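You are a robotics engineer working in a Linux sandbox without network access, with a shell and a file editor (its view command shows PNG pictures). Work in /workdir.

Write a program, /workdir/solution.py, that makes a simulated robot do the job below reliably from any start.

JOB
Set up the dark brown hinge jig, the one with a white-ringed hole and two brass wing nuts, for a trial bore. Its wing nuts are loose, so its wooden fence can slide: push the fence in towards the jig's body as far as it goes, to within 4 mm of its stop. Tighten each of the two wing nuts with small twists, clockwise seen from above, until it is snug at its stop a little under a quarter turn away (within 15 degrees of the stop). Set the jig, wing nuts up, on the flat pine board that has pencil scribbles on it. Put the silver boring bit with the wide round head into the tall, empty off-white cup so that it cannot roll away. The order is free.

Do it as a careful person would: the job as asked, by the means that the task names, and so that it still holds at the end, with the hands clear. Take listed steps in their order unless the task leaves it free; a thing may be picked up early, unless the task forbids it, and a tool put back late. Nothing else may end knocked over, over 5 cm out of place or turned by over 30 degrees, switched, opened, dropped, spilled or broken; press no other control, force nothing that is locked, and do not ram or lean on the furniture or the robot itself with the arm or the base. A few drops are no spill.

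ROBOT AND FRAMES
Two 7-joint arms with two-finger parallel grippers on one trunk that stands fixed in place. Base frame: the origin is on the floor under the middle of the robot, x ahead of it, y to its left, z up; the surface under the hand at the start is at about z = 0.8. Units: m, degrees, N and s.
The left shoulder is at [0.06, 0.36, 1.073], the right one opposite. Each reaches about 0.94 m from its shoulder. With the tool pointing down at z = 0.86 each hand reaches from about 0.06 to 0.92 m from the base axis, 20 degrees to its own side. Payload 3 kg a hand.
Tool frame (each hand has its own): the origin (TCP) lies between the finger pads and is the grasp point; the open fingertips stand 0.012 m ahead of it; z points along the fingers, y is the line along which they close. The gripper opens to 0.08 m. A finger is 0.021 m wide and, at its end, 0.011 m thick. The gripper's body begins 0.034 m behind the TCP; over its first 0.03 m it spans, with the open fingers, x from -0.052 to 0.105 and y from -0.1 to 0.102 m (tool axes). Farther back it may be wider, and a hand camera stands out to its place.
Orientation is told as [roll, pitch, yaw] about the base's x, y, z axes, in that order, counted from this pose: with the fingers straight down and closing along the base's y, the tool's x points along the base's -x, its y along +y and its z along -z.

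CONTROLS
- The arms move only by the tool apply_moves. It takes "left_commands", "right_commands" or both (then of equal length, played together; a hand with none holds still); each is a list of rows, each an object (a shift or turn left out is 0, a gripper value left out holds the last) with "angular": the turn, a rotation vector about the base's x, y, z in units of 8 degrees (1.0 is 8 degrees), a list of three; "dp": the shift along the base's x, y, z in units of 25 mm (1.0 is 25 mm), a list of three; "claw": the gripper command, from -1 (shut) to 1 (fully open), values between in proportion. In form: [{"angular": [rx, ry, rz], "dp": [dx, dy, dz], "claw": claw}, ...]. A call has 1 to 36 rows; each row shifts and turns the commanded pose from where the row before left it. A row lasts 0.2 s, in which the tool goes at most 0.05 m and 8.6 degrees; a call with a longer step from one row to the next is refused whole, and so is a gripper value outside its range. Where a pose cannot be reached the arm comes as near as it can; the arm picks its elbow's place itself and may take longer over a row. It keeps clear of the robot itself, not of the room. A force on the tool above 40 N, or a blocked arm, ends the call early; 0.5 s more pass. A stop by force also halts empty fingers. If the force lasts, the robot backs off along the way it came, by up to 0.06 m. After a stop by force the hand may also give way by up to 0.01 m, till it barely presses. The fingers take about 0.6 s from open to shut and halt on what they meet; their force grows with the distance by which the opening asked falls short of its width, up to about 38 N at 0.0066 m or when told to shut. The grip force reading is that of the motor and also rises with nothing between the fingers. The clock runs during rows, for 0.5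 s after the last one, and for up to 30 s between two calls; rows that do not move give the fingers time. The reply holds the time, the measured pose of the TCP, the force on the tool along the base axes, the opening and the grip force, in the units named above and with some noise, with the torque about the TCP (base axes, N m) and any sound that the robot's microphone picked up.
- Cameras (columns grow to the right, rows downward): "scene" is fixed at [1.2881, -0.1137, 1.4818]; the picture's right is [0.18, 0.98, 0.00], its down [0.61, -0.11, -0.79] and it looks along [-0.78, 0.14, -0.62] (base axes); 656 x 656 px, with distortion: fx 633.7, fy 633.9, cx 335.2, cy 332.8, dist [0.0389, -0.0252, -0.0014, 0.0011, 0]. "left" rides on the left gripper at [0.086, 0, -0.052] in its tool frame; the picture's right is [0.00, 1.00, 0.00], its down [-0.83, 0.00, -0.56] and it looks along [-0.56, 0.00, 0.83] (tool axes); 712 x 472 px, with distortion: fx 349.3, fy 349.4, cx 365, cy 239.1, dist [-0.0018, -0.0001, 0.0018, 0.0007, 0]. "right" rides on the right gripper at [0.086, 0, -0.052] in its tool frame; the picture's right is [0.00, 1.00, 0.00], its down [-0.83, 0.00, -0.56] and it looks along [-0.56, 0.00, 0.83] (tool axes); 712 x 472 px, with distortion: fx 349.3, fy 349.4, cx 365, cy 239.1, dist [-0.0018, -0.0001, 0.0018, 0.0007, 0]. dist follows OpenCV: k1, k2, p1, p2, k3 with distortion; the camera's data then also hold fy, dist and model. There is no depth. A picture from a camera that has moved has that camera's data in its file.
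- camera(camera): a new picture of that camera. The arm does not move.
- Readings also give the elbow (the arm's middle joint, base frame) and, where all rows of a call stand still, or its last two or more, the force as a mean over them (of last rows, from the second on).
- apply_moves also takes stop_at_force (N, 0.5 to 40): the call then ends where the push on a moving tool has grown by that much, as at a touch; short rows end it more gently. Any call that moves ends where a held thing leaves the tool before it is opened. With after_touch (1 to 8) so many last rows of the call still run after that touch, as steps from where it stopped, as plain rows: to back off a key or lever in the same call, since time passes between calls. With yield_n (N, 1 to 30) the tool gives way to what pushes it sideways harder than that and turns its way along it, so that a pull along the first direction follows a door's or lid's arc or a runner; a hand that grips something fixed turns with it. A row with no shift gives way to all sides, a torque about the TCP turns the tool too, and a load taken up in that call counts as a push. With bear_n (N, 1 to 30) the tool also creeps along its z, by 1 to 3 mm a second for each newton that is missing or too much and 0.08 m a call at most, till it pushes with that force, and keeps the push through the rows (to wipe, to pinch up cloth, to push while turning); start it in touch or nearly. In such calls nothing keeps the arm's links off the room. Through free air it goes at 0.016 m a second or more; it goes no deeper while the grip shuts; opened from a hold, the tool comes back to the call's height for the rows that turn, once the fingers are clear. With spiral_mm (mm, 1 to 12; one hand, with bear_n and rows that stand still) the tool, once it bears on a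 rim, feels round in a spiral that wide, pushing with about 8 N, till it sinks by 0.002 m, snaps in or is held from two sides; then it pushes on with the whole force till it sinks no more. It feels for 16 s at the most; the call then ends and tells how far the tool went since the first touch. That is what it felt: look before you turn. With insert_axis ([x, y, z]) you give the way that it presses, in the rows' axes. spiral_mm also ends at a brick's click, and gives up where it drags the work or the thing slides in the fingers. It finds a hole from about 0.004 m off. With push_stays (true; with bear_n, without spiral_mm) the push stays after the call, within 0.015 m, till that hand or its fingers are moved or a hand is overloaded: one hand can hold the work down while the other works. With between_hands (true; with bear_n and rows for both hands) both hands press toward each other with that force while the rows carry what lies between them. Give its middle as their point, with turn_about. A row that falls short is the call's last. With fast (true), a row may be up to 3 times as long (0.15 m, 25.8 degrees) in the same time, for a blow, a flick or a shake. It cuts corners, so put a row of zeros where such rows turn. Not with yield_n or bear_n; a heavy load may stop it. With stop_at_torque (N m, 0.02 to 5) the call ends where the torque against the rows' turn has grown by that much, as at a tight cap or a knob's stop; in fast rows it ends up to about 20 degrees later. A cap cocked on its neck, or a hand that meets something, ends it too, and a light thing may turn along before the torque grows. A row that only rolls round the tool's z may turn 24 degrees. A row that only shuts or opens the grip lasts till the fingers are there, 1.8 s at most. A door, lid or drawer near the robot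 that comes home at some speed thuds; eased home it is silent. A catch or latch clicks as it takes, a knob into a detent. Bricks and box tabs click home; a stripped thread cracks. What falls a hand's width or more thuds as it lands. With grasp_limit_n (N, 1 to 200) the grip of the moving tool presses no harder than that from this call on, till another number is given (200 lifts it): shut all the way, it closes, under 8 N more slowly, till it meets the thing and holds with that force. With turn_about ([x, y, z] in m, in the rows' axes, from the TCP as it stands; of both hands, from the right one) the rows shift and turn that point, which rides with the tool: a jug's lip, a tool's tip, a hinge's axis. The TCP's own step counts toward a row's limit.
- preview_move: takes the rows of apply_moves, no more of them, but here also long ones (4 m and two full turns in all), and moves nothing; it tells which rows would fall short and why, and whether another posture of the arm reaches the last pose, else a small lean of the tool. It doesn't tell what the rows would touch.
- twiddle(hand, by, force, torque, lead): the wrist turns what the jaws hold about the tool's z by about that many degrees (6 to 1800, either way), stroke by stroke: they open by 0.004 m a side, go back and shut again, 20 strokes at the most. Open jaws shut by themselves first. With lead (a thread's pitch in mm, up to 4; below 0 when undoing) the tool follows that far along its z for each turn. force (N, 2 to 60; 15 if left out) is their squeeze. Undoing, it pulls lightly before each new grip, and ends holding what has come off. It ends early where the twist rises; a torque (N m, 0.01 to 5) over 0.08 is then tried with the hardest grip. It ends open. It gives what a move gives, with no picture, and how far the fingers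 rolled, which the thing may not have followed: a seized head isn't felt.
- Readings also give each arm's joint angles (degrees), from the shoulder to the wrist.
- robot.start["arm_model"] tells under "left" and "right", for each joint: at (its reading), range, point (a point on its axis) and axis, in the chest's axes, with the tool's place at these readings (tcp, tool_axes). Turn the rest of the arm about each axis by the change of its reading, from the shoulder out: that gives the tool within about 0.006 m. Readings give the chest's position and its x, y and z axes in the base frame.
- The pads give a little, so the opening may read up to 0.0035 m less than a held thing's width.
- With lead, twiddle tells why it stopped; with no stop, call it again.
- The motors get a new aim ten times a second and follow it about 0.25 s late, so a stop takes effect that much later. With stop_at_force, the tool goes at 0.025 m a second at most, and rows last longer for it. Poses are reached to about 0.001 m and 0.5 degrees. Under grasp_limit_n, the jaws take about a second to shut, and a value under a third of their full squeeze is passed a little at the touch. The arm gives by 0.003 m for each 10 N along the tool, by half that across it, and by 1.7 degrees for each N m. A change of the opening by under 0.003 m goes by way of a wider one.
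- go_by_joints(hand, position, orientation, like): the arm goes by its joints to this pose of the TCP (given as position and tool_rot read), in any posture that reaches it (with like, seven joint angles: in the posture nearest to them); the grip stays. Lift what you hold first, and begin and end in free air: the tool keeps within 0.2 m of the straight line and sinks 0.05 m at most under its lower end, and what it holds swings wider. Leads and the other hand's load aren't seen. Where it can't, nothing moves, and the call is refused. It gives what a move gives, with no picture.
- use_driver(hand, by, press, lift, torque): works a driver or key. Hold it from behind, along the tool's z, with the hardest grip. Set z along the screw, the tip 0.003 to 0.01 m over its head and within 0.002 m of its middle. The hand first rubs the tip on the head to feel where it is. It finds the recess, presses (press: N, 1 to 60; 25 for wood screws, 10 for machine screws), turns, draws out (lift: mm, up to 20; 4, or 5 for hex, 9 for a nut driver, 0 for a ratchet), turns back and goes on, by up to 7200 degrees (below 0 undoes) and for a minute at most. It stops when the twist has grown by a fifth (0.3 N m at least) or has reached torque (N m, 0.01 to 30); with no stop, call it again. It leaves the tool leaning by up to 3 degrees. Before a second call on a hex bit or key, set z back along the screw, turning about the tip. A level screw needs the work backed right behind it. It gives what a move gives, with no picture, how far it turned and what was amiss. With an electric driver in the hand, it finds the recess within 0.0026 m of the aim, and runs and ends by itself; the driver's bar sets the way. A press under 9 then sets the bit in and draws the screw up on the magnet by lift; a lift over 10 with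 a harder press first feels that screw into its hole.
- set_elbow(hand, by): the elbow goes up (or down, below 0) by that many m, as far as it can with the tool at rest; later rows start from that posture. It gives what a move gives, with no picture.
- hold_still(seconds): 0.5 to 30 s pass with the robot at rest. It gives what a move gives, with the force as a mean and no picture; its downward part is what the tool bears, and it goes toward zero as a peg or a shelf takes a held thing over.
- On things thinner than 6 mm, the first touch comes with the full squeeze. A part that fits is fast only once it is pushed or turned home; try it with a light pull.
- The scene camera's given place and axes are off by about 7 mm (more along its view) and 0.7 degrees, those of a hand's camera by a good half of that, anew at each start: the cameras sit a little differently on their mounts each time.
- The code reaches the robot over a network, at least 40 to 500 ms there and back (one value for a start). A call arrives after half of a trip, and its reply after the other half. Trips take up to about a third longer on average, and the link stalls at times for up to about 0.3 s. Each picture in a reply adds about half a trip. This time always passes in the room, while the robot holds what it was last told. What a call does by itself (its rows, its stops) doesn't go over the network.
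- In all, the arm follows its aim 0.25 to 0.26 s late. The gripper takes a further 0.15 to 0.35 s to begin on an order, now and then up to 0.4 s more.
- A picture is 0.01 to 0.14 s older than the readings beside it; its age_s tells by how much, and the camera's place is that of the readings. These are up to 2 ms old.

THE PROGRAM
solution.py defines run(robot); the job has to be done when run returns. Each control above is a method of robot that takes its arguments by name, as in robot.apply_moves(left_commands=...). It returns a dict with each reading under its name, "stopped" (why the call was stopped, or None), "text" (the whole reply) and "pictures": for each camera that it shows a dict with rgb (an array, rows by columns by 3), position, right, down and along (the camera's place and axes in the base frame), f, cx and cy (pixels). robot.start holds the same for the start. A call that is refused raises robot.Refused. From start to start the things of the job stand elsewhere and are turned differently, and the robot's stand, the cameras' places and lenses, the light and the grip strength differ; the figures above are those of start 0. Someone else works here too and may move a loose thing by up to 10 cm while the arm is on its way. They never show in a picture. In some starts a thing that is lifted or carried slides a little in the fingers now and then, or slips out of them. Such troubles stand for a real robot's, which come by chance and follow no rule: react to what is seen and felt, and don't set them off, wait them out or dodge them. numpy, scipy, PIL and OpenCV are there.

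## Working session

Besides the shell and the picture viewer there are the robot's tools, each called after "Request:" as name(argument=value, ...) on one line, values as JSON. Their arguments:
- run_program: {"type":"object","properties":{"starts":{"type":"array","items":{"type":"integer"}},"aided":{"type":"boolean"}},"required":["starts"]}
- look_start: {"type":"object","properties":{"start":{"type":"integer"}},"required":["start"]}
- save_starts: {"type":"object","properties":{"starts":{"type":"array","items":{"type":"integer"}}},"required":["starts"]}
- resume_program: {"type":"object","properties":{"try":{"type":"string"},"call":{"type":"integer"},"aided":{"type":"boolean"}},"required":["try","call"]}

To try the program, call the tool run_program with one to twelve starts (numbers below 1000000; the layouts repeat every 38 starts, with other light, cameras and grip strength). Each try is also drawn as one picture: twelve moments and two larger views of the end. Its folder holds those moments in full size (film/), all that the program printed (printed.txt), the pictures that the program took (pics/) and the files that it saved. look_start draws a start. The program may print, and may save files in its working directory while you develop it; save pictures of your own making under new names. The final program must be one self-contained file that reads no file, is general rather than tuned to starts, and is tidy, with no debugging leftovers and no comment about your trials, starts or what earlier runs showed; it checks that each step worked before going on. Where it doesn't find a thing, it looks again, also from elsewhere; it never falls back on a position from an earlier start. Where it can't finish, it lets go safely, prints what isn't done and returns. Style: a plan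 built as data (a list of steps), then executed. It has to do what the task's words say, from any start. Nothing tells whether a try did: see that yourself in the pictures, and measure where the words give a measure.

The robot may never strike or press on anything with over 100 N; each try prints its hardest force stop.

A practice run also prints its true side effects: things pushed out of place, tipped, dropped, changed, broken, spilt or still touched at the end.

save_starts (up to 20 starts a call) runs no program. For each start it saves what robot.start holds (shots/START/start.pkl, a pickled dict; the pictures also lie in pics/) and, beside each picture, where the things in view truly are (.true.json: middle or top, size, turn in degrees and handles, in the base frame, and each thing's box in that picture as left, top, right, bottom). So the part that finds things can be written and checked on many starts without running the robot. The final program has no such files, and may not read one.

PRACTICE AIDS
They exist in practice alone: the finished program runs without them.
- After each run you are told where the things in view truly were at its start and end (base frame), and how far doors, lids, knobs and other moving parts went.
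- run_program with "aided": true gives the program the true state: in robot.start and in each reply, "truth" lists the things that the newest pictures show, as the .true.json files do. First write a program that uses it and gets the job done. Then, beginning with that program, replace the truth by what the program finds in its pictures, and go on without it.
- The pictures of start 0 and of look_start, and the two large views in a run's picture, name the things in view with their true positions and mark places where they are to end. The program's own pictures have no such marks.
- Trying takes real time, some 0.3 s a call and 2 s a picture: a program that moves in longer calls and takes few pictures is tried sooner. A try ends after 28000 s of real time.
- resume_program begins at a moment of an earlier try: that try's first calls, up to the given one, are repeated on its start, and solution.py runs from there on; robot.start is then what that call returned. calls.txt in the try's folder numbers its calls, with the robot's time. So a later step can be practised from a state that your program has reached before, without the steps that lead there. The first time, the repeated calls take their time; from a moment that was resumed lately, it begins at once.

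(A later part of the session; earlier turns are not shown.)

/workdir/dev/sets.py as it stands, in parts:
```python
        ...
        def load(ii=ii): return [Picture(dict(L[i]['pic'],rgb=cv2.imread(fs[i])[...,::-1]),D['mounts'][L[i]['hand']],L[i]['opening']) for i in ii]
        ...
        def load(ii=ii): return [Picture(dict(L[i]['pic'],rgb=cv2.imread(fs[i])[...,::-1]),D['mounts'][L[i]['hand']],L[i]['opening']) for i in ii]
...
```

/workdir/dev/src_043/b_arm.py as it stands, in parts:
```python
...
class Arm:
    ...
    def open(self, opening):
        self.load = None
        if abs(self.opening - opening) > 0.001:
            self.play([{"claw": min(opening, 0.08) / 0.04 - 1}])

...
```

Request:
run_program(starts=[316,317,318,319,320,321])

```text
start 316: the program ran to its end; ended at 666 s after 248 calls; force stops 0; side effects: none; picture: runs/043_start316/film.png
truly, at the start (base frame, m): jig fence middle [0.836, 0.009, 0.813], slid to 0.02 (shut 0.0, open 0.02); jig right wing cam middle [0.87, 0.077, 0.833], turned to 80.0 degrees (shut 0.0, open 80.0); jig left wing cam middle [0.774, 0.052, 0.833], turned to 80.0 degrees (shut 0.0, open 80.0); hinge boring jig middle [0.817, 0.083, 0.812], turned 14.0 degrees; pencil-marked pine board middle [0.377, -0.197, 0.809], turned 85.0 degrees; hinge cup bit middle [0.347, -0.467, 0.818], turned -13.0 degrees; mixing cup middle [0.32, 0.441, 0.845], turned -95.0 degrees; copper nail middle [0.615, 0.29, 0.846], slid to 0.0 (shut -0.012, open 0.02); left long clamp screw handle middle [0.701, -0.268, 0.852], turned to 0.0 degrees (shut -3888.0, open 216.0); sander switch middle [0.755, 0.259, 0.857], slid to 0.0 (shut 0.0, open 0.016); steel nail middle [0.615, 0.16, 0.846], slid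 to 0.0 (shut -0.012, open 0.02); battery pack middle [0.79, 0.333, 0.866], turned -90.0 degrees; pine block with nails middle [0.615, 0.22, 0.819], turned -90.0 degrees; left long clamp clutch tab middle [0.739, -0.233, 0.853], turned to -0.0 degrees (shut 0.0, open 9.0); cordless palm sander middle [0.79, 0.266, 0.855], turned -90.0 degrees; left long clamp sliding jaw middle [0.753, -0.216, 0.853], slid to 0.8765 (shut 0.068, open 1.0)
truly, at the end (base frame, m): jig fence middle [0.429, -0.209, 0.832], slid to 0.0 (shut 0.0, open 0.02); jig right wing cam middle [0.41, -0.149, 0.852], turned to 4.7 degrees (shut 0.0, open 80.0); jig left wing cam middle [0.378, -0.244, 0.852], turned to 5.5 degrees (shut 0.0, open 80.0); hinge boring jig middle [0.376, -0.191, 0.831], turned 72.0 degrees; pencil-marked pine board middle [0.377, -0.197, 0.809], turned 85.0 degrees; hinge cup bit middle [0.308, 0.437, 0.844], turned 121.0 degrees; mixing cup middle [0.321, 0.441, 0.845], turned -98.0 degrees
truly, parts that move: jig fence slides from 0 (shut) to 20 (open) mm: 20 at the start, -0 to 20 on the way, 0 at the end; jig right wing cam turns from 0 (shut) to 80 (open) degrees: 80 at the start, 4.7 to 80 on the way, 4.7 at the end; jig left wing cam turns from 0 (shut) to 80 (open) degrees: 80 at the start, 5.5 to 80 on the way, 5.5 at the end; copper nail slides from -12 (shut) to 20 (open) mm: 0 at the start, 0 to 0 on the way, 0 at the end; left long clamp screw handle turns from -3888 (shut) to 216 (open) degrees: 0 at the start, 0 to 0 on the way, 0 at the end; sander switch slides from 0 (shut) to 16 (open) mm: 0 at the start, 0 to 0 on the way, 0 at the end; steel nail slides from -12 (shut) to 20 (open) mm: 0 at the start, 0 to 0 on the way, 0 at the end; left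 long clamp clutch tab turns from 0 (shut) to 9 (open) degrees: -0 at the start, -0 to -0 on the way, -0 at the end
Done: the boring bit is in the cup; the jig is on the board with its fence in; the first wing nut is snug; the second wing nut is snug.

start 317: the program ran to its end; ended at 570 s after 242 calls; force stops 0; side effects: none; picture: runs/043_start317/film.png
truly, at the start (base frame, m): jig fence middle [0.856, 0.299, 0.813], slid to 0.02 (shut 0.0, open 0.02); jig right wing cam middle [0.868, 0.224, 0.833], turned to 80.0 degrees (shut 0.0, open 80.0); jig left wing cam middle [0.932, 0.301, 0.833], turned to 80.0 degrees (shut 0.0, open 80.0); hinge boring jig middle [0.915, 0.25, 0.812], turned -130.0 degrees; pencil-marked pine board middle [0.487, 0.012, 0.809], turned -9.0 degrees; hinge cup bit middle [0.426, -0.357, 0.818], turned 89.0 degrees; mixing cup middle [0.414, 0.222, 0.845], turned 6.0 degrees; copper nail middle [0.565, 0.44, 0.846], slid to 0.0 (shut -0.012, open 0.02); left long clamp screw handle middle [0.651, -0.118, 0.852], turned to 0.0 degrees (shut -3888.0, open 216.0); steel nail middle [0.565, 0.31, 0.846], slid to 0.0 (shut -0.012, open 0.02); sander switch middle [0.705, 0.409, 0.857], slid to 0.0 (shut 0.0, open 0.016); left long clamp clutch tab middle [0.689, -0.083, 0.853], turned to -0.0 degrees (shut 0.0, open 9.0); pine block with nails middle [0.565, 0.37, 0.819], turned -90.0 degrees; left long clamp sliding jaw middle [0.704, -0.066, 0.853], slid to 0.8765 (shut 0.068, open 1.0); battery pack middle [0.74, 0.483, 0.866], turned -90.0 degrees; cordless palm sander middle [0.74, 0.417, 0.855], turned -90.0 degrees
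truly, at the end (base frame, m): jig fence middle [0.475, 0.064, 0.832], slid to -0.0 (shut 0.0, open 0.02); jig right wing cam middle [0.416, 0.044, 0.852], turned to 3.7 degrees (shut 0.0, open 80.0); jig left wing cam middle [0.511, 0.013, 0.852], turned to 3.8 degrees (shut 0.0, open 80.0); hinge boring jig middle [0.458, 0.01, 0.831], turned 162.0 degrees; pencil-marked pine board middle [0.487, 0.012, 0.809], turned -9.0 degrees; hinge cup bit middle [0.412, 0.217, 0.844], turned -117.0 degrees; mixing cup middle [0.414, 0.222, 0.845], turned 6.0 degrees; battery pack middle [0.525, -0.756, 0.826], turned -90.0 degrees; pine scrap middle [0.56, 0.6, 0.809], turned -120.0 degrees; pine scrap middle [0.59, -0.63, 0.809], turned -20.0 degrees; driver trigger middle [0.625, -0.772, 0.826], slid to -0.0 (shut 0.0, open 0.008); brass screw middle [0.555, -0.94, 0.85], turned to 0.0 degrees (shut -1800.0, open 2520.0); cordless driver middle [0.618, -0.76, 0.826], turned -90.0 degrees
truly, parts that move: jig fence slides from 0 (shut) to 20 (open) mm: 20 at the start, -0 to 20 on the way, -0 at the end; jig right wing cam turns from 0 (shut) to 80 (open) degrees: 80 at the start, 3.7 to 80 on the way, 3.7 at the end; jig left wing cam turns from 0 (shut) to 80 (open) degrees: 80 at the start, 3.8 to 80 on the way, 3.8 at the end; copper nail slides from -12 (shut) to 20 (open) mm: 0 at the start, 0 to 0 on the way, 0 at the end; left long clamp screw handle turns from -3888 (shut) to 216 (open) degrees: 0 at the start, 0 to 0 on the way, 0 at the end; steel nail slides from -12 (shut) to 20 (open) mm: 0 at the start, 0 to 0 on the way, 0 at the end; sander switch slides from 0 (shut) to 16 (open) mm: 0 at the start, 0 to 0 on the way, 0 at the end; left long clamp clutch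 tab turns from 0 (shut) to 9 (open) degrees: -0 at the start, -0 to -0 on the way, -0 at the end
Done: the boring bit is in the cup; the jig is on the board with its fence in; the first wing nut is snug; the second wing nut is snug.

start 318: the program ran to its end; ended at 666 s after 251 calls; force stops 0; side effects: none; picture: runs/043_start318/film.png
truly, at the start (base frame, m): jig fence middle [0.875, 0.171, 0.813], slid to 0.02 (shut 0.0, open 0.02); jig right wing cam middle [0.812, 0.129, 0.833], turned to 80.0 degrees (shut 0.0, open 80.0); jig left wing cam middle [0.908, 0.103, 0.833], turned to 80.0 degrees (shut 0.0, open 80.0); hinge boring jig middle [0.855, 0.098, 0.812], turned 165.0 degrees; pencil-marked pine board middle [0.404, 0.03, 0.809], turned -82.0 degrees; hinge cup bit middle [0.466, -0.373, 0.818], turned 139.0 degrees; mixing cup middle [0.321, 0.299, 0.845], turned 176.0 degrees; copper nail middle [0.615, 0.34, 0.846], slid to 0.0 (shut -0.012, open 0.02); left long clamp screw handle middle [0.701, -0.218, 0.852], turned to 0.0 degrees (shut -3888.0, open 216.0); steel nail middle [0.615, 0.21, 0.846], slid to 0.0 (shut -0.012, open 0.02); left long clamp clutch tab middle [0.739, -0.183, 0.853], turned to -0.0 degrees (shut 0.0, open 9.0); pine block with nails middle [0.615, 0.27, 0.819], turned -90.0 degrees; left long clamp sliding jaw middle [0.754, -0.166, 0.853], slid to 0.8765 (shut 0.068, open 1.0); sander switch middle [0.755, 0.309, 0.857], slid to 0.0 (shut 0.0, open 0.016); left long clamp swivel pad middle [0.808, -0.224, 0.852], slid to 0.0 (shut -0.027, open 0.002); battery pack middle [0.79, 0.383, 0.866], turned -90.0 degrees
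truly, at the end (base frame, m): jig fence middle [0.36, 0.028, 0.832], slid to 0.0 (shut 0.0, open 0.02); jig right wing cam middle [0.397, -0.022, 0.852], turned to 3.7 degrees (shut 0.0, open 80.0); jig left wing cam middle [0.397, 0.078, 0.852], turned to 2.2 degrees (shut 0.0, open 80.0); hinge boring jig middle [0.416, 0.028, 0.831], turned -90.0 degrees; pencil-marked pine board middle [0.404, 0.03, 0.809], turned -82.0 degrees; hinge cup bit middle [0.313, 0.306, 0.844], turned 73.0 degrees; mixing cup middle [0.324, 0.3, 0.845], turned 179.0 degrees; battery pack middle [0.575, -0.856, 0.826], turned -90.0 degrees
truly, parts that move: jig fence slides from 0 (shut) to 20 (open) mm: 20 at the start, -0 to 20 on the way, 0 at the end; jig right wing cam turns from 0 (shut) to 80 (open) degrees: 80 at the start, 3.7 to 80 on the way, 3.7 at the end; jig left wing cam turns from 0 (shut) to 80 (open) degrees: 80 at the start, 2.2 to 80 on the way, 2.2 at the end; copper nail slides from -12 (shut) to 20 (open) mm: 0 at the start, 0 to 0 on the way, 0 at the end; left long clamp screw handle turns from -3888 (shut) to 216 (open) degrees: 0 at the start, 0 to 0 on the way, 0 at the end; steel nail slides from -12 (shut) to 20 (open) mm: 0 at the start, 0 to 0 on the way, 0 at the end; left long clamp clutch tab turns from 0 (shut) to 9 (open) degrees: -0 at the start, -0 to -0 on the way, -0 at the end; left long clamp sliding jaw slides from 68 (shut) to 1000 (open) mm: 876.5 at the start, 876.5 to 876.5 on the way, 876.5 at the end
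Setback: the fingers are 0 mm apart, so they do not hold the boring bit.
Done: the boring bit is in the cup; the jig is on the board with its fence in; the first wing nut is snug; the second wing nut is snug.

start 319: the program ran to its end; ended at 594 s after 247 calls; force stops 0; side effects: none; picture: runs/043_start319/film.png
truly, at the start (base frame, m): jig fence middle [0.875, 0.204, 0.813], slid to 0.02 (shut 0.0, open 0.02); jig right wing cam middle [0.845, 0.134, 0.833], turned to 80.0 degrees (shut 0.0, open 80.0); jig left wing cam middle [0.94, 0.164, 0.833], turned to 80.0 degrees (shut 0.0, open 80.0); hinge boring jig middle [0.898, 0.131, 0.812], turned -163.0 degrees; pencil-marked pine board middle [0.456, -0.005, 0.809], turned -168.0 degrees; hinge cup bit middle [0.292, -0.161, 0.818], turned 74.0 degrees; mixing cup middle [0.315, 0.399, 0.845], turned -147.0 degrees; left long clamp screw handle middle [0.651, -0.118, 0.852], turned to 0.0 degrees (shut -3888.0, open 216.0); left long clamp clutch tab middle [0.689, -0.083, 0.853], turned to -0.0 degrees (shut 0.0, open 9.0); left long clamp sliding jaw middle [0.704, -0.066, 0.853], slid to 0.8765 (shut 0.068, open 1.0); left long clamp swivel pad middle [0.758, -0.124, 0.852], slid to 0.0 (shut -0.027, open 0.002); steel nail middle [0.565, 0.31, 0.846], slid to 0.0 (shut -0.012, open 0.02); copper nail middle [0.565, 0.44, 0.846], slid to 0.0 (shut -0.012, open 0.02); pine block with nails middle [0.565, 0.37, 0.819], turned -90.0 degrees; corner block middle [0.834, -0.134, 0.838], turned -90.0 degrees; right long clamp screw handle middle [0.656, -0.427, 0.852], turned to -0.0 degrees (shut -3024.0, open 1080.0)
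truly, at the end (base frame, m): jig fence middle [0.442, 0.048, 0.832], slid to 0.0 (shut 0.0, open 0.02); jig right wing cam middle [0.393, 0.01, 0.852], turned to 3.1 degrees (shut 0.0, open 80.0); jig left wing cam middle [0.493, 0.011, 0.852], turned to 4.5 degrees (shut 0.0, open 80.0); hinge boring jig middle [0.443, -0.008, 0.831], turned -179.0 degrees; pencil-marked pine board middle [0.456, -0.005, 0.809], turned -168.0 degrees; hinge cup bit middle [0.321, 0.395, 0.844], turned -49.0 degrees; mixing cup middle [0.315, 0.399, 0.845], turned -147.0 degrees; battery pack middle [0.524, -0.756, 0.826], turned -90.0 degrees; pine scrap middle [0.56, 0.6, 0.809], turned -120.0 degrees; pine scrap middle [0.59, -0.63, 0.809], turned -20.0 degrees; driver trigger middle [0.624, -0.772, 0.826], slid to -0.0 (shut 0.0, open 0.008); brass screw middle [0.555, -0.94, 0.85], turned to 0.0 degrees (shut -1800.0, open 2520.0); cordless driver middle [0.618, -0.76, 0.826], turned -90.0 degrees
truly, parts that move: jig fence slides from 0 (shut) to 20 (open) mm: 20 at the start, -0 to 20 on the way, 0 at the end; jig right wing cam turns from 0 (shut) to 80 (open) degrees: 80 at the start, 3.1 to 80 on the way, 3.1 at the end; jig left wing cam turns from 0 (shut) to 80 (open) degrees: 80 at the start, 4.5 to 80 on the way, 4.5 at the end; left long clamp screw handle turns from -3888 (shut) to 216 (open) degrees: 0 at the start, 0 to 0 on the way, 0 at the end; left long clamp clutch tab turns from 0 (shut) to 9 (open) degrees: -0 at the start, -0 to -0 on the way, -0 at the end; left long clamp sliding jaw slides from 68 (shut) to 1000 (open) mm: 876.5 at the start, 876.5 to 876.5 on the way, 876.5 at the end; left long clamp swivel pad slides from -27 (shut) to 2 (open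) mm: 0 at the start, 0 to 0 on the way, 0 at the end; steel nail slides from -12 (shut) to 20 (open) mm: 0 at the start, 0 to 0 on the way, 0 at the end
Done: the boring bit is in the cup; the jig is on the board with its fence in; the first wing nut is snug; the second wing nut is snug.

start 320: the program ran to its end; ended at 743 s after 285 calls; force stops 0; side effects: none; picture: runs/043_start320/film.png
truly, at the start (base frame, m): jig fence middle [0.792, 0.038, 0.813], slid to 0.02 (shut 0.0, open 0.02); jig right wing cam middle [0.856, -0.004, 0.833], turned to 80.0 degrees (shut 0.0, open 80.0); jig left wing cam middle [0.842, 0.095, 0.833], turned to 80.0 degrees (shut 0.0, open 80.0); hinge boring jig middle [0.868, 0.048, 0.812], turned -82.0 degrees; pencil-marked pine board middle [0.426, -0.049, 0.809], turned -138.0 degrees; hinge cup bit middle [0.336, -0.241, 0.818], turned -47.0 degrees; mixing cup middle [0.298, 0.358, 0.845], turned 71.0 degrees; copper nail middle [0.565, 0.29, 0.846], slid to 0.0 (shut -0.012, open 0.02); steel nail middle [0.565, 0.16, 0.846], slid to 0.0 (shut -0.012, open 0.02); left long clamp clutch tab middle [0.689, -0.233, 0.853], turned to -0.0 degrees (shut 0.0, open 9.0); left long clamp screw handle middle [0.651, -0.268, 0.852], turned to 0.0 degrees (shut -3888.0, open 216.0); left long clamp sliding jaw middle [0.703, -0.216, 0.853], slid to 0.8765 (shut 0.068, open 1.0); pine block with nails middle [0.565, 0.22, 0.819], turned -90.0 degrees; left long clamp swivel pad middle [0.758, -0.274, 0.852], slid to 0.0 (shut -0.027, open 0.002); sander switch middle [0.705, 0.259, 0.857], slid to 0.0 (shut 0.0, open 0.016); corner block middle [0.834, -0.284, 0.838], turned -90.0 degrees
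truly, at the end (base frame, m): jig fence middle [0.395, -0.006, 0.832], slid to -0.0 (shut 0.0, open 0.02); jig right wing cam middle [0.375, -0.065, 0.852], turned to 2.4 degrees (shut 0.0, open 80.0); jig left wing cam middle [0.458, -0.008, 0.852], turned to 2.1 degrees (shut 0.0, open 80.0); hinge boring jig middle [0.427, -0.052, 0.831], turned -146.0 degrees; pencil-marked pine board middle [0.426, -0.049, 0.809], turned -138.0 degrees; hinge cup bit middle [0.299, 0.351, 0.844], turned -83.0 degrees; mixing cup middle [0.298, 0.358, 0.845], turned 71.0 degrees; battery pack middle [0.524, -0.906, 0.826], turned -90.0 degrees; pine scrap middle [0.59, -0.78, 0.809], turned -20.0 degrees
truly, parts that move: jig fence slides from 0 (shut) to 20 (open) mm: 20 at the start, -0 to 20 on the way, -0 at the end; jig right wing cam turns from 0 (shut) to 80 (open) degrees: 80 at the start, 2.4 to 80 on the way, 2.4 at the end; jig left wing cam turns from 0 (shut) to 80 (open) degrees: 80 at the start, 2.1 to 80 on the way, 2.1 at the end; copper nail slides from -12 (shut) to 20 (open) mm: 0 at the start, 0 to 0 on the way, 0 at the end; steel nail slides from -12 (shut) to 20 (open) mm: 0 at the start, 0 to 0 on the way, 0 at the end; left long clamp clutch tab turns from 0 (shut) to 9 (open) degrees: -0 at the start, -0 to -0 on the way, -0 at the end; left long clamp screw handle turns from -3888 (shut) to 216 (open) degrees: 0 at the start, 0 to 0 on the way, 0 at the end; left long clamp sliding jaw slides from 68 (shut) to 1000 (open) mm: 876.5 at the start, 876.5 to 876.5 on the way, 876.5 at the end
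Done: the boring bit is in the cup; the jig is on the board with its fence in; the first wing nut is snug; the second wing nut is snug.

start 321: the program ran to its end; ended at 622 s after 244 calls; force stops 0; side effects: none; picture: runs/043_start321/film.png
truly, at the start (base frame, m): jig fence middle [0.893, 0.336, 0.813], slid to 0.02 (shut 0.0, open 0.02); jig right wing cam middle [0.874, 0.263, 0.833], turned to 80.0 degrees (shut 0.0, open 80.0); jig left wing cam middle [0.963, 0.308, 0.833], turned to 80.0 degrees (shut 0.0, open 80.0); hinge boring jig middle [0.927, 0.268, 0.812], turned -153.0 degrees; pencil-marked pine board middle [0.462, 0.133, 0.809], turned 54.0 degrees; hinge cup bit middle [0.373, -0.226, 0.818], turned -42.0 degrees; mixing cup middle [0.411, 0.455, 0.845], turned 138.0 degrees; left long clamp screw handle middle [0.651, -0.018, 0.852], turned to 0.0 degrees (shut -3888.0, open 216.0); left long clamp clutch tab middle [0.689, 0.017, 0.853], turned to -0.0 degrees (shut 0.0, open 9.0); left long clamp sliding jaw middle [0.704, 0.034, 0.853], slid to 0.8765 (shut 0.068, open 1.0); left long clamp swivel pad middle [0.758, -0.024, 0.852], slid to 0.0 (shut -0.027, open 0.002); steel nail middle [0.565, 0.41, 0.846], slid to 0.0 (shut -0.012, open 0.02); copper nail middle [0.565, 0.54, 0.846], slid to 0.0 (shut -0.012, open 0.02); pine block with nails middle [0.565, 0.47, 0.819], turned -90.0 degrees; corner block middle [0.834, -0.034, 0.838], turned -90.0 degrees; right long clamp screw handle middle [0.656, -0.327, 0.852], turned to -0.0 degrees (shut -3024.0, open 1080.0)
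truly, at the end (base frame, m): jig fence middle [0.425, 0.166, 0.832], slid to 0.0 (shut 0.0, open 0.02); jig right wing cam middle [0.418, 0.104, 0.852], turned to 1.6 degrees (shut 0.0, open 80.0); jig left wing cam middle [0.486, 0.178, 0.852], turned to 1.8 degrees (shut 0.0, open 80.0); hinge boring jig middle [0.466, 0.128, 0.831], turned -132.0 degrees; pencil-marked pine board middle [0.462, 0.133, 0.809], turned 54.0 degrees; hinge cup bit middle [0.409, 0.448, 0.844], turned -100.0 degrees; mixing cup middle [0.411, 0.455, 0.845], turned 138.0 degrees; battery pack middle [0.525, -0.656, 0.826], turned -90.0 degrees; brass screw middle [0.555, -0.84, 0.85], turned to 0.0 degrees (shut -1800.0, open 2520.0); pine scrap middle [0.56, 0.7, 0.809], turned -120.0 degrees; driver trigger middle [0.625, -0.672, 0.826], slid to -0.0 (shut 0.0, open 0.008); cordless driver middle [0.618, -0.66, 0.826], turned -90.0 degrees; pine block with screws middle [0.555, -0.9, 0.819], turned -90.0 degrees
truly, parts that move: jig fence slides from 0 (shut) to 20 (open) mm: 20 at the start, -0 to 20 on the way, 0 at the end; jig right wing cam turns from 0 (shut) to 80 (open) degrees: 80 at the start, 1.6 to 80 on the way, 1.6 at the end; jig left wing cam turns from 0 (shut) to 80 (open) degrees: 80 at the start, 1.8 to 80 on the way, 1.8 at the end; left long clamp screw handle turns from -3888 (shut) to 216 (open) degrees: 0 at the start, 0 to 0 on the way, 0 at the end; left long clamp clutch tab turns from 0 (shut) to 9 (open) degrees: -0 at the start, -0 to -0 on the way, -0 at the end; left long clamp sliding jaw slides from 68 (shut) to 1000 (open) mm: 876.5 at the start, 876.5 to 876.5 on the way, 876.5 at the end; left long clamp swivel pad slides from -27 (shut)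 to 2 (open) mm: 0 at the start, 0 to 0 on the way, 0 at the end; steel nail slides from -12 (shut) to 20 (open) mm: 0 at the start, 0 to 0 on the way, 0 at the end
Done: the boring bit is in the cup; the jig is on the board with its fence in; the first wing nut is snug; the second wing nut is snug.
```

```bash
cd /workdir; cat > dev/ends.py <<'E'
import sys,glob,cv2,numpy as np
ims=[]
for pat in sys.argv[1:]:
    for r in sorted(glob.glob(f'/workdir/runs/{pat}*')):
        f=sorted(x for x in glob.glob(r+'/film/*') if x.endswith(('png','jpg')))
        im=cv2.imread(f[-1]) if f else None
        ims.append((r[-3:],f[-1],im))
print([(a,b.split('/')[-1],c.shape) for a,b,c in ims][:2])
T=[]
for a,b,c in ims:
    t=cv2.resize(c[150:520,100:656],(417,278),interpolation=cv2.INTER_AREA); cv2.putText(t,a,(4,20),0,.7,(0,255,255),2); T.append(t)
while len(T)%3: T.append(T[0]*0)
cv2.imwrite('/tmp/m.png',np.vstack([np.hstack(T[i:i+3]) for i in range(0,len(T),3)]))
E
ls runs/043_start316/film | tail -4; python3 dev/ends.py 043
```

```text
08_353s.png
09_435s.png
10_559s.png
11_666s.png
[('316', '11_666s.png', (400, 640, 3)), ('317', '11_570s.png', (400, 640, 3))]
```

View /tmp/m.png

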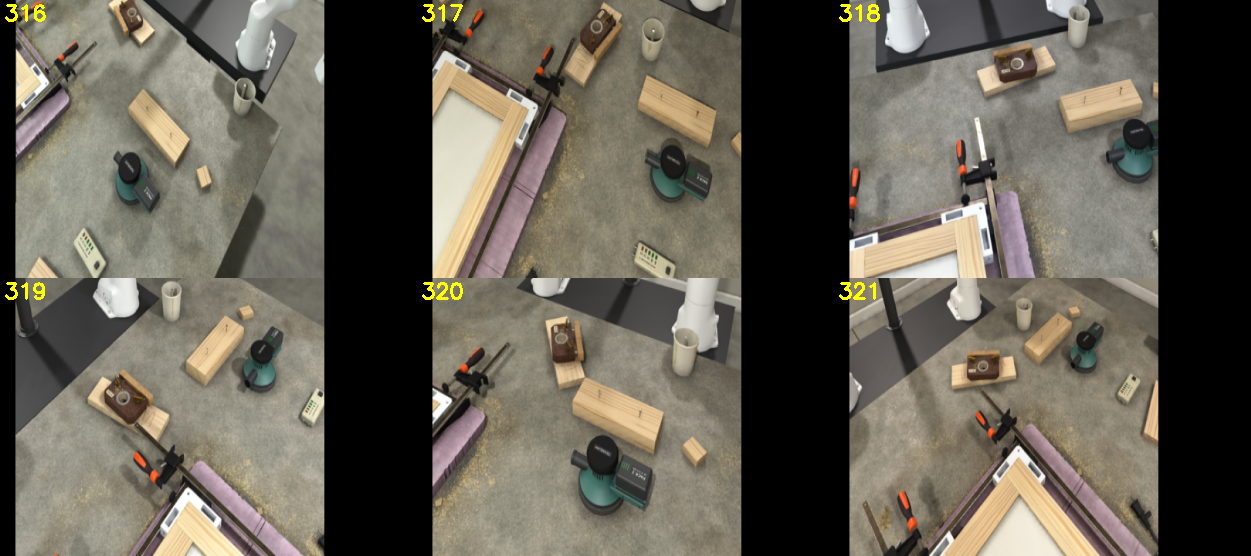

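Request:
run_program(starts=[322,323,324,325,326,327])

```text
start 322: the program ran to its end; ended at 737 s after 319 calls; force stops 0; side effects: none; picture: runs/044_start322/film.png
truly, at the start (base frame, m): jig fence middle [0.672, -0.14, 0.813], slid to 0.02 (shut 0.0, open 0.02); jig right wing cam middle [0.688, -0.214, 0.833], turned to 80.0 degrees (shut 0.0, open 80.0); jig left wing cam middle [0.748, -0.134, 0.833], turned to 80.0 degrees (shut 0.0, open 80.0); hinge boring jig middle [0.733, -0.186, 0.812], turned -127.0 degrees; pencil-marked pine board middle [0.379, -0.139, 0.809], turned -76.0 degrees; hinge cup bit middle [0.521, -0.292, 0.818], turned -175.0 degrees; mixing cup middle [0.392, 0.286, 0.845], turned 106.0 degrees; left long clamp screw handle middle [0.751, -0.418, 0.852], turned to 0.0 degrees (shut -3888.0, open 216.0); left long clamp clutch tab middle [0.789, -0.383, 0.853], turned to -0.0 degrees (shut 0.0, open 9.0); left long clamp sliding jaw middle [0.804, -0.366, 0.853], slid to 0.8765 (shut 0.068, open 1.0)
truly, at the end (base frame, m): jig fence middle [0.33, -0.148, 0.832], slid to 0.0 (shut 0.0, open 0.02); jig right wing cam middle [0.371, -0.195, 0.852], turned to 2.4 degrees (shut 0.0, open 80.0); jig left wing cam middle [0.364, -0.096, 0.852], turned to 5.3 degrees (shut 0.0, open 80.0); hinge boring jig middle [0.386, -0.144, 0.831], turned -86.0 degrees; pencil-marked pine board middle [0.379, -0.139, 0.809], turned -76.0 degrees; hinge cup bit middle [0.391, 0.279, 0.844], turned -95.0 degrees; mixing cup middle [0.392, 0.286, 0.845], turned 106.0 degrees
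truly, parts that move: jig fence slides from 0 (shut) to 20 (open) mm: 20 at the start, -0 to 20 on the way, 0 at the end; jig right wing cam turns from 0 (shut) to 80 (open) degrees: 80 at the start, 2.4 to 80 on the way, 2.4 at the end; jig left wing cam turns from 0 (shut) to 80 (open) degrees: 80 at the start, 5.3 to 80 on the way, 5.3 at the end; left long clamp screw handle turns from -3888 (shut) to 216 (open) degrees: 0 at the start, 0 to 0 on the way, -0 at the end; left long clamp clutch tab turns from 0 (shut) to 9 (open) degrees: -0 at the start, -0 to -0 on the way, -0 at the end; left long clamp sliding jaw slides from 68 (shut) to 1000 (open) mm: 876.5 at the start, 876.5 to 876.5 on the way, 876.5 at the end; copper nail slides from -12 (shut) to 20 (open) mm: 0 at the start, 0 to 0 on the way, 0 at the end; steel nail slides from -12 (shut) to 20 (open) mm: 0 at the start, 0 to 0 on the way, 0 at the end
Setback: the hinge jig slipped out of the right hand.
Done: the boring bit is in the cup; the jig is on the board with its fence in; the first wing nut is snug; the second wing nut is snug.

start 323: the program ran to its end; ended at 663 s after 244 calls; force stops 0; side effects: none; picture: runs/044_start323/film.png
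truly, at the start (base frame, m): jig fence middle [0.724, 0.111, 0.813], slid to 0.02 (shut 0.0, open 0.02); jig right wing cam middle [0.717, 0.035, 0.833], turned to 80.0 degrees (shut 0.0, open 80.0); jig left wing cam middle [0.798, 0.094, 0.833], turned to 80.0 degrees (shut 0.0, open 80.0); hinge boring jig middle [0.769, 0.049, 0.812], turned -144.0 degrees; pencil-marked pine board middle [0.437, -0.063, 0.809], turned 81.0 degrees; hinge cup bit middle [0.292, -0.475, 0.818], turned -170.0 degrees; mixing cup middle [0.435, 0.452, 0.845], turned 26.0 degrees; left long clamp screw handle middle [0.651, -0.268, 0.852], turned to 0.0 degrees (shut -3888.0, open 216.0); left long clamp clutch tab middle [0.689, -0.233, 0.853], turned to -0.0 degrees (shut 0.0, open 9.0); left long clamp sliding jaw middle [0.703, -0.216, 0.853], slid to 0.8765 (shut 0.068, open 1.0); copper nail middle [0.565, 0.29, 0.846], slid to 0.0 (shut -0.012, open 0.02); steel nail middle [0.565, 0.16, 0.846], slid to 0.0 (shut -0.012, open 0.02); sander switch middle [0.705, 0.259, 0.857], slid to 0.0 (shut 0.0, open 0.016); left long clamp swivel pad middle [0.758, -0.274, 0.852], slid to 0.0 (shut -0.027, open 0.002); battery pack middle [0.74, 0.333, 0.866], turned -90.0 degrees; pine block with nails middle [0.565, 0.22, 0.819], turned -90.0 degrees
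truly, at the end (base frame, m): jig fence middle [0.391, -0.049, 0.832], slid to -0.0 (shut 0.0, open 0.02); jig right wing cam middle [0.415, -0.107, 0.852], turned to 0.6 degrees (shut 0.0, open 80.0); jig left wing cam middle [0.439, -0.01, 0.852], turned to 1.9 degrees (shut 0.0, open 80.0); hinge boring jig middle [0.445, -0.063, 0.831], turned -104.0 degrees; pencil-marked pine board middle [0.437, -0.063, 0.809], turned 81.0 degrees; hinge cup bit middle [0.435, 0.446, 0.844], turned -80.0 degrees; mixing cup middle [0.435, 0.452, 0.845], turned 26.0 degrees; battery pack middle [0.524, -0.906, 0.826], turned -90.0 degrees; pine scrap middle [0.59, -0.78, 0.809], turned -20.0 degrees
truly, parts that move: jig fence slides from 0 (shut) to 20 (open) mm: 20 at the start, -0 to 20 on the way, -0 at the end; jig right wing cam turns from 0 (shut) to 80 (open) degrees: 80 at the start, 0.6 to 80 on the way, 0.6 at the end; jig left wing cam turns from 0 (shut) to 80 (open) degrees: 80 at the start, 1.9 to 80 on the way, 1.9 at the end; left long clamp screw handle turns from -3888 (shut) to 216 (open) degrees: 0 at the start, 0 to 0 on the way, 0 at the end; left long clamp clutch tab turns from 0 (shut) to 9 (open) degrees: -0 at the start, -0 to -0 on the way, -0 at the end; left long clamp sliding jaw slides from 68 (shut) to 1000 (open) mm: 876.5 at the start, 876.5 to 876.5 on the way, 876.5 at the end; copper nail slides from -12 (shut) to 20 (open) mm: 0 at the start, 0 to 0 on the way, 0 at the end; steel nail slides from -12 (shut) to 20 (open) mm: 0 at the start, 0 to 0 on the way, 0 at the end
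Done: the boring bit is in the cup; the jig is on the board with its fence in; the first wing nut is snug; the second wing nut is snug.

start 324: the program ran to its end; ended at 580 s after 246 calls; force stops 0; side effects: none; picture: runs/044_start324/film.png
truly, at the start (base frame, m): jig fence middle [0.916, -0.306, 0.813], slid to 0.02 (shut 0.0, open 0.02); jig right wing cam middle [0.964, -0.248, 0.833], turned to 80.0 degrees (shut 0.0, open 80.0); jig left wing cam middle [0.864, -0.251, 0.833], turned to 80.0 degrees (shut 0.0, open 80.0); hinge boring jig middle [0.913, -0.23, 0.812], turned 2.0 degrees; pencil-marked pine board middle [0.355, -0.171, 0.809], turned 180.0 degrees; hinge cup bit middle [0.35, -0.696, 0.818], turned -117.0 degrees; mixing cup middle [0.401, 0.096, 0.845], turned 8.0 degrees; copper nail middle [0.565, 0.04, 0.846], slid to 0.0 (shut -0.012, open 0.02); steel nail middle [0.565, -0.09, 0.846], slid to 0.0 (shut -0.012, open 0.02); sander switch middle [0.705, 0.009, 0.857], slid to 0.0 (shut 0.0, open 0.016); pine block with nails middle [0.565, -0.03, 0.819], turned -90.0 degrees; battery pack middle [0.74, 0.083, 0.866], turned -90.0 degrees; cordless palm sander middle [0.74, 0.016, 0.855], turned -90.0 degrees; pine scrap middle [0.56, 0.2, 0.809], turned -120.0 degrees; sander pad middle [0.74, 0.0, 0.808], turned to 0.0 degrees (shut 0.0, open 360.0); left long clamp screw handle middle [0.651, -0.518, 0.852], turned to 0.0 degrees (shut -3888.0, open 216.0)
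truly, at the end (base frame, m): jig fence middle [0.362, -0.123, 0.832], slid to 0.0 (shut 0.0, open 0.02); jig right wing cam middle [0.308, -0.153, 0.852], turned to 2.7 degrees (shut 0.0, open 80.0); jig left wing cam middle [0.407, -0.166, 0.852], turned to 1.7 degrees (shut 0.0, open 80.0); hinge boring jig middle [0.355, -0.179, 0.831], turned 173.0 degrees; pencil-marked pine board middle [0.355, -0.171, 0.809], turned 180.0 degrees; hinge cup bit middle [0.396, 0.092, 0.844], turned -127.0 degrees; mixing cup middle [0.401, 0.096, 0.845], turned 8.0 degrees
truly, parts that move: jig fence slides from 0 (shut) to 20 (open) mm: 20 at the start, -0 to 20 on the way, 0 at the end; jig right wing cam turns from 0 (shut) to 80 (open) degrees: 80 at the start, 2.7 to 80 on the way, 2.7 at the end; jig left wing cam turns from 0 (shut) to 80 (open) degrees: 80 at the start, 1.7 to 80 on the way, 1.7 at the end; copper nail slides from -12 (shut) to 20 (open) mm: 0 at the start, 0 to 0 on the way, 0 at the end; steel nail slides from -12 (shut) to 20 (open) mm: 0 at the start, 0 to 0 on the way, 0 at the end; sander switch slides from 0 (shut) to 16 (open) mm: 0 at the start, 0 to 0 on the way, 0 at the end; sander pad turns from 0 (shut) to 360 (open) degrees: 0 at the start, 0 to 0 on the way, 0 at the end; left long clamp screw handle turns from -3888 (shut) to 216 (open) degrees: 0 at the start, 0 to 0 on the way, 0 at the end
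Done: the boring bit is in the cup; the jig is on the board with its fence in; the first wing nut is snug; the second wing nut is snug.

start 325: the program ran to its end; ended at 611 s after 229 calls; force stops 0; side effects: none; picture: runs/044_start325/film.png
truly, at the start (base frame, m): jig fence middle [0.618, -0.005, 0.813], slid to 0.02 (shut 0.0, open 0.02); jig right wing cam middle [0.645, -0.076, 0.833], turned to 80.0 degrees (shut 0.0, open 80.0); jig left wing cam middle [0.692, 0.012, 0.833], turned to 80.0 degrees (shut 0.0, open 80.0); hinge boring jig middle [0.685, -0.041, 0.812], turned -118.0 degrees; pencil-marked pine board middle [0.389, 0.131, 0.809], turned -163.0 degrees; hinge cup bit middle [0.334, -0.486, 0.818], turned -69.0 degrees; mixing cup middle [0.398, 0.445, 0.845], turned 38.0 degrees; left long clamp screw handle middle [0.701, -0.218, 0.852], turned to 0.0 degrees (shut -3888.0, open 216.0); left long clamp clutch tab middle [0.739, -0.183, 0.853], turned to -0.0 degrees (shut 0.0, open 9.0); left long clamp sliding jaw middle [0.753, -0.166, 0.853], slid to 0.8765 (shut 0.068, open 1.0); steel nail middle [0.615, 0.21, 0.846], slid to 0.0 (shut -0.012, open 0.02); left long clamp swivel pad middle [0.808, -0.224, 0.852], slid to 0.0 (shut -0.027, open 0.002); copper nail middle [0.615, 0.34, 0.846], slid to 0.0 (shut -0.012, open 0.02); pine block with nails middle [0.615, 0.27, 0.819], turned -90.0 degrees; corner block middle [0.884, -0.234, 0.838], turned -90.0 degrees; sander switch middle [0.755, 0.309, 0.857], slid to 0.0 (shut 0.0, open 0.016)
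truly, at the end (base frame, m): jig fence middle [0.381, 0.184, 0.832], slid to 0.0 (shut 0.0, open 0.02); jig right wing cam middle [0.336, 0.141, 0.852], turned to 3.5 degrees (shut 0.0, open 80.0); jig left wing cam middle [0.435, 0.153, 0.852], turned to 3.0 degrees (shut 0.0, open 80.0); hinge boring jig middle [0.388, 0.128, 0.831], turned -173.0 degrees; pencil-marked pine board middle [0.389, 0.131, 0.809], turned -163.0 degrees; hinge cup bit middle [0.401, 0.441, 0.844], turned -56.0 degrees; mixing cup middle [0.398, 0.445, 0.845], turned 38.0 degrees; battery pack middle [0.574, -0.856, 0.826], turned -90.0 degrees
truly, parts that move: jig fence slides from 0 (shut) to 20 (open) mm: 20 at the start, -0 to 20 on the way, 0 at the end; jig right wing cam turns from 0 (shut) to 80 (open) degrees: 80 at the start, 3.5 to 80 on the way, 3.5 at the end; jig left wing cam turns from 0 (shut) to 80 (open) degrees: 80 at the start, 3 to 80 on the way, 3 at the end; left long clamp screw handle turns from -3888 (shut) to 216 (open) degrees: 0 at the start, 0 to 0 on the way, 0 at the end; left long clamp clutch tab turns from 0 (shut) to 9 (open) degrees: -0 at the start, -0 to -0 on the way, -0 at the end; left long clamp sliding jaw slides from 68 (shut) to 1000 (open) mm: 876.5 at the start, 876.5 to 876.5 on the way, 876.5 at the end; steel nail slides from -12 (shut) to 20 (open) mm: 0 at the start, 0 to 0 on the way, 0 at the end; left long clamp swivel pad slides from -27 (shut) to 2 (open) mm: 0 at the start, 0 to 0 on the way, 0 at the end
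Done: the boring bit is in the cup; the jig is on the board with its fence in; the first wing nut is snug; the second wing nut is snug.

start 326: the program ran to its end; ended at 771 s after 285 calls; force stops 0; side effects: none; picture: runs/044_start326/film.png
truly, at the start (base frame, m): jig fence middle [0.626, 0.129, 0.813], slid to 0.02 (shut 0.0, open 0.02); jig right wing cam middle [0.584, 0.066, 0.833], turned to 80.0 degrees (shut 0.0, open 80.0); jig left wing cam middle [0.683, 0.079, 0.833], turned to 80.0 degrees (shut 0.0, open 80.0); hinge boring jig middle [0.636, 0.054, 0.812], turned -172.0 degrees; pencil-marked pine board middle [0.449, -0.155, 0.809], turned -29.0 degrees; hinge cup bit middle [0.436, -0.403, 0.818], turned -130.0 degrees; mixing cup middle [0.397, 0.189, 0.845], turned -9.0 degrees; copper nail middle [0.565, 0.34, 0.846], slid to 0.0 (shut -0.012, open 0.02); steel nail middle [0.565, 0.21, 0.846], slid to 0.0 (shut -0.012, open 0.02); sander switch middle [0.705, 0.309, 0.857], slid to 0.0 (shut 0.0, open 0.016); pine block with nails middle [0.565, 0.27, 0.819], turned -90.0 degrees; battery pack middle [0.74, 0.383, 0.866], turned -90.0 degrees; cordless palm sander middle [0.74, 0.317, 0.855], turned -90.0 degrees; left long clamp screw handle middle [0.651, -0.218, 0.852], turned to 0.0 degrees (shut -3888.0, open 216.0); left long clamp clutch tab middle [0.689, -0.183, 0.853], turned to -0.0 degrees (shut 0.0, open 9.0); left long clamp sliding jaw middle [0.704, -0.166, 0.853], slid to 0.8765 (shut 0.068, open 1.0)
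truly, at the end (base frame, m): jig fence middle [0.453, -0.098, 0.832], slid to 0.0 (shut 0.0, open 0.02); jig right wing cam middle [0.39, -0.1, 0.852], turned to 2.1 degrees (shut 0.0, open 80.0); jig left wing cam middle [0.473, -0.157, 0.852], turned to 0.0 degrees (shut 0.0, open 80.0); hinge boring jig middle [0.421, -0.144, 0.831], turned 146.0 degrees; pencil-marked pine board middle [0.449, -0.155, 0.809], turned -29.0 degrees; hinge cup bit middle [0.394, 0.184, 0.844], turned -127.0 degrees; mixing cup middle [0.397, 0.189, 0.845], turned -9.0 degrees; battery pack middle [0.525, -0.856, 0.826], turned -90.0 degrees; pine scrap middle [0.59, -0.73, 0.809], turned -20.0 degrees
truly, parts that move: jig fence slides from 0 (shut) to 20 (open) mm: 20 at the start, -0 to 20 on the way, 0 at the end; jig right wing cam turns from 0 (shut) to 80 (open) degrees: 80 at the start, 2.1 to 80 on the way, 2.1 at the end; jig left wing cam turns from 0 (shut) to 80 (open) degrees: 80 at the start, -0 to 80 on the way, 0 at the end; copper nail slides from -12 (shut) to 20 (open) mm: 0 at the start, 0 to 0 on the way, 0 at the end; steel nail slides from -12 (shut) to 20 (open) mm: 0 at the start, 0 to 0 on the way, 0 at the end; sander switch slides from 0 (shut) to 16 (open) mm: 0 at the start, 0 to 0 on the way, 0 at the end; left long clamp screw handle turns from -3888 (shut) to 216 (open) degrees: 0 at the start, 0 to 0 on the way, 0 at the end; left long clamp clutch tab turns from 0 (shut) to 9 (open) degrees: -0 at the start, -0 to -0 on the way, -0 at the end
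Done: the boring bit is in the cup; the jig is on the board with its fence in; the first wing nut is snug; the second wing nut is snug.

start 327: the program ran to its end; ended at 568 s after 229 calls; force stops 0; side effects: none; picture: runs/044_start327/film.png
truly, at the start (base frame, m): jig fence middle [0.855, 0.049, 0.813], slid to 0.02 (shut 0.0, open 0.02); jig right wing cam middle [0.794, 0.094, 0.833], turned to 80.0 degrees (shut 0.0, open 80.0); jig left wing cam middle [0.802, -0.005, 0.833], turned to 80.0 degrees (shut 0.0, open 80.0); hinge boring jig middle [0.779, 0.043, 0.812], turned 94.0 degrees; pencil-marked pine board middle [0.497, -0.059, 0.809], turned -90.0 degrees; hinge cup bit middle [0.33, -0.107, 0.818], turned -93.0 degrees; mixing cup middle [0.354, 0.436, 0.845], turned 149.0 degrees; copper nail middle [0.565, 0.34, 0.846], slid to 0.0 (shut -0.012, open 0.02); steel nail middle [0.565, 0.21, 0.846], slid to 0.0 (shut -0.012, open 0.02); pine block with nails middle [0.565, 0.27, 0.819], turned -90.0 degrees; sander switch middle [0.705, 0.309, 0.857], slid to 0.0 (shut 0.0, open 0.016); left long clamp screw handle middle [0.651, -0.218, 0.852], turned to 0.0 degrees (shut -3888.0, open 216.0); left long clamp clutch tab middle [0.689, -0.183, 0.853], turned to -0.0 degrees (shut 0.0, open 9.0); left long clamp sliding jaw middle [0.703, -0.166, 0.853], slid to 0.8765 (shut 0.068, open 1.0); battery pack middle [0.74, 0.383, 0.866], turned -90.0 degrees; cordless palm sander middle [0.74, 0.316, 0.855], turned -90.0 degrees
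truly, at the end (base frame, m): jig fence middle [0.549, -0.045, 0.832], slid to 0.0 (shut 0.0, open 0.02); jig right wing cam middle [0.517, 0.009, 0.852], turned to 2.1 degrees (shut 0.0, open 80.0); jig left wing cam middle [0.507, -0.091, 0.852], turned to 1.3 degrees (shut 0.0, open 80.0); hinge boring jig middle [0.493, -0.039, 0.831], turned 84.0 degrees; pencil-marked pine board middle [0.497, -0.059, 0.809], turned -90.0 degrees; hinge cup bit middle [0.352, 0.444, 0.844], turned 149.0 degrees; mixing cup middle [0.351, 0.43, 0.845], turned 149.0 degrees; battery pack middle [0.524, -0.856, 0.826], turned -90.0 degrees; pine scrap middle [0.59, -0.73, 0.809], turned -20.0 degrees
truly, parts that move: jig fence slides from 0 (shut) to 20 (open) mm: 20 at the start, -0 to 20 on the way, 0 at the end; jig right wing cam turns from 0 (shut) to 80 (open) degrees: 80 at the start, 2.1 to 80 on the way, 2.1 at the end; jig left wing cam turns from 0 (shut) to 80 (open) degrees: 80 at the start, 1.3 to 80 on the way, 1.3 at the end; copper nail slides from -12 (shut) to 20 (open) mm: 0 at the start, 0 to 0 on the way, 0 at the end; steel nail slides from -12 (shut) to 20 (open) mm: 0 at the start, 0 to 0 on the way, 0 at the end; sander switch slides from 0 (shut) to 16 (open) mm: 0 at the start, 0 to 0 on the way, 0 at the end; left long clamp screw handle turns from -3888 (shut) to 216 (open) degrees: 0 at the start, 0 to 0 on the way, 0 at the end; left long clamp clutch tab turns from 0 (shut) to 9 (open) degrees: -0 at the start, -0 to -0 on the way, -0 at the end
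Done: the boring bit is in the cup; the jig is on the board with its fence in; the first wing nut is snug; the second wing nut is snug.
```

```bash
cd /workdir; grep -n "" runs/044_start327/calls.txt | sed -n 68,100p | cut -c1-150; ls runs/044_start327/pics/*.png | sed 's/.*\///' | tr '\n' ' '
```

```text
68:68 167.4 s apply_moves
69:69 169.9 s go_by_joints
70:70 171.7 s apply_moves
71:71 173.1 s hold_still
72:72 175.3 s apply_moves
73:73 176.7 s apply_moves
74:74 178.3 s apply_moves
75:75 179.9 s apply_moves
76:76 181.6 s apply_moves
77:77 185.9 s go_by_joints
78:78 190.8 s go_by_joints
79:79 192.1 s hold_still
80:80 192.4 s camera
81:81 194.0 s apply_moves
82:82 199.8 s apply_moves
83:83 201.4 s apply_moves
84:84 203.7 s apply_moves
85:85 204.9 s apply_moves
86:86 210.8 s go_by_joints
87:87 213.0 s go_by_joints
88:88 214.3 s hold_still
89:89 214.7 s camera
90:90 217.0 s go_by_joints
91:91 218.3 s hold_still
92:92 218.6 s camera
93:93 222.4 s go_by_joints
94:94 223.8 s hold_still
95:95 224.1 s camera
96:96 235.1 s go_by_joints
97:97 236.4 s hold_still
98:98 236.8 s camera
99:99 239.3 s go_by_joints
100:100 240.6 s hold_still
000_left.png 000_right.png 000_scene.png 005_left.png 008_left.png 012_left.png 016_left.png 019_left.png 023_left.png 028_right.png 032_right.png 036_right.png 039_right.png 043_right.png 046_right.png 052_left.png 056_left.png 060_left.png 065_right.png 069_right.png 073_right.png 100_right.png 111_left.png 114_left.png 118_left.png 122_left.png 125_left.png 128_left.png 133_right.png 136_right.png 139_right.png 145_left.png 155_left.png 158_left.png 162_left.png 168_left.png 183_right.png 191_right.png 194_right.png 198_right.png 202_right.png 220_right.png 223_right.png 226_right.png 231_right.png 248_right.png 251_right.png 254_right.png 258_left.png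 261_left.png 265_left.png 
```

```bash
cd /workdir; python3 -c "
import cv2,numpy as np,json
r='runs/044_start327/pics/'
ims=[cv2.imread(r+f)[40:472,150:580] for f in ('052_left.png','100_right.png','111_left.png')]
cv2.imwrite('/tmp/m.png',np.hstack(ims))
d=json.load(open(r+'100_right.json')); print({k:d[k] for k in ('position','along','right')})
"; for r in runs/04[12]_*; do grep -A6 "glance the tall cup" $r/full.txt | grep "stop_at_force': 3" | cut -c1-130; done
```

```text
{'position': [0.3021, 0.3449, 1.0579], 'along': [0.3795, 0.6579, -0.6506], 'right': [-0.8651, 0.5016, 0.0027]}
205    #81 apply l 27 {'stop_at_force': 3} [0.4261, 0.4348, 0.8794] [-0.2, -0.2, 0.0] F [1.1, -0.6, 1.0] o 0.0094 stopped in row 2
207    #81 apply l 27 {'stop_at_force': 3} [0.4931, 0.5185, 0.88] [0.0, -0.1, 0.1] F [-0.5, 0.2, 0.3] o 0.0095 stopped in row 26 (
338    #123 apply l 27 {'stop_at_force': 3} [0.5028, 0.4131, 0.8817] [0.1, -0.1, -0.1] F [0.0, 0.1, -0.1] o 0.0092 stopped in row 
198    #82 apply r 27 {'stop_at_force': 3} [0.2872, 0.2645, 0.8858] [0.0, -0.2, 149.7] F [0.3, -0.5, 0.5] o 0.0095 stopped in row 
202    #81 apply l 27 {'stop_at_force': 3} [0.32, 0.2007, 0.8813] [0.2, 15.0, -29.8] F [-0.3, 0.0, 0.4] o 0.0097 stopped in row 25
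233    #82 apply r 27 {'stop_at_force': 3} [0.3787, 0.2663, 0.8834] [0.0, -0.2, 90.2] F [-0.2, 0.6, -0.2] o 0.0094 stopped in row 
209    #82 apply r 27 {'stop_at_force': 3} [0.5075, 0.2288, 0.8796] [-0.2, 0.0, 90.0] F [0.1, -0.2, -0.3] o 0.0091 stopped in row 
271    #108 apply r 27 {'stop_at_force': 3} [0.3834, 0.3697, 0.8816] [-0.1, -7.9, 89.8] F [0.3, 1.5, 0.4] o 0.009 stopped in row 2
196    #81 apply l 27 {'stop_at_force': 3} [0.4436, 0.3284, 0.8794] [-0.2, -0.1, -29.8] F [0.0, 0.8, -0.2] o 0.0092 stopped in row
200    #82 apply r 27 {'stop_at_force': 3} [0.3818, 0.3505, 0.8814] [0.1, -7.9, 89.9] F [0.7, 0.5, -0.2] o 0.0093 stopped in row 2
```

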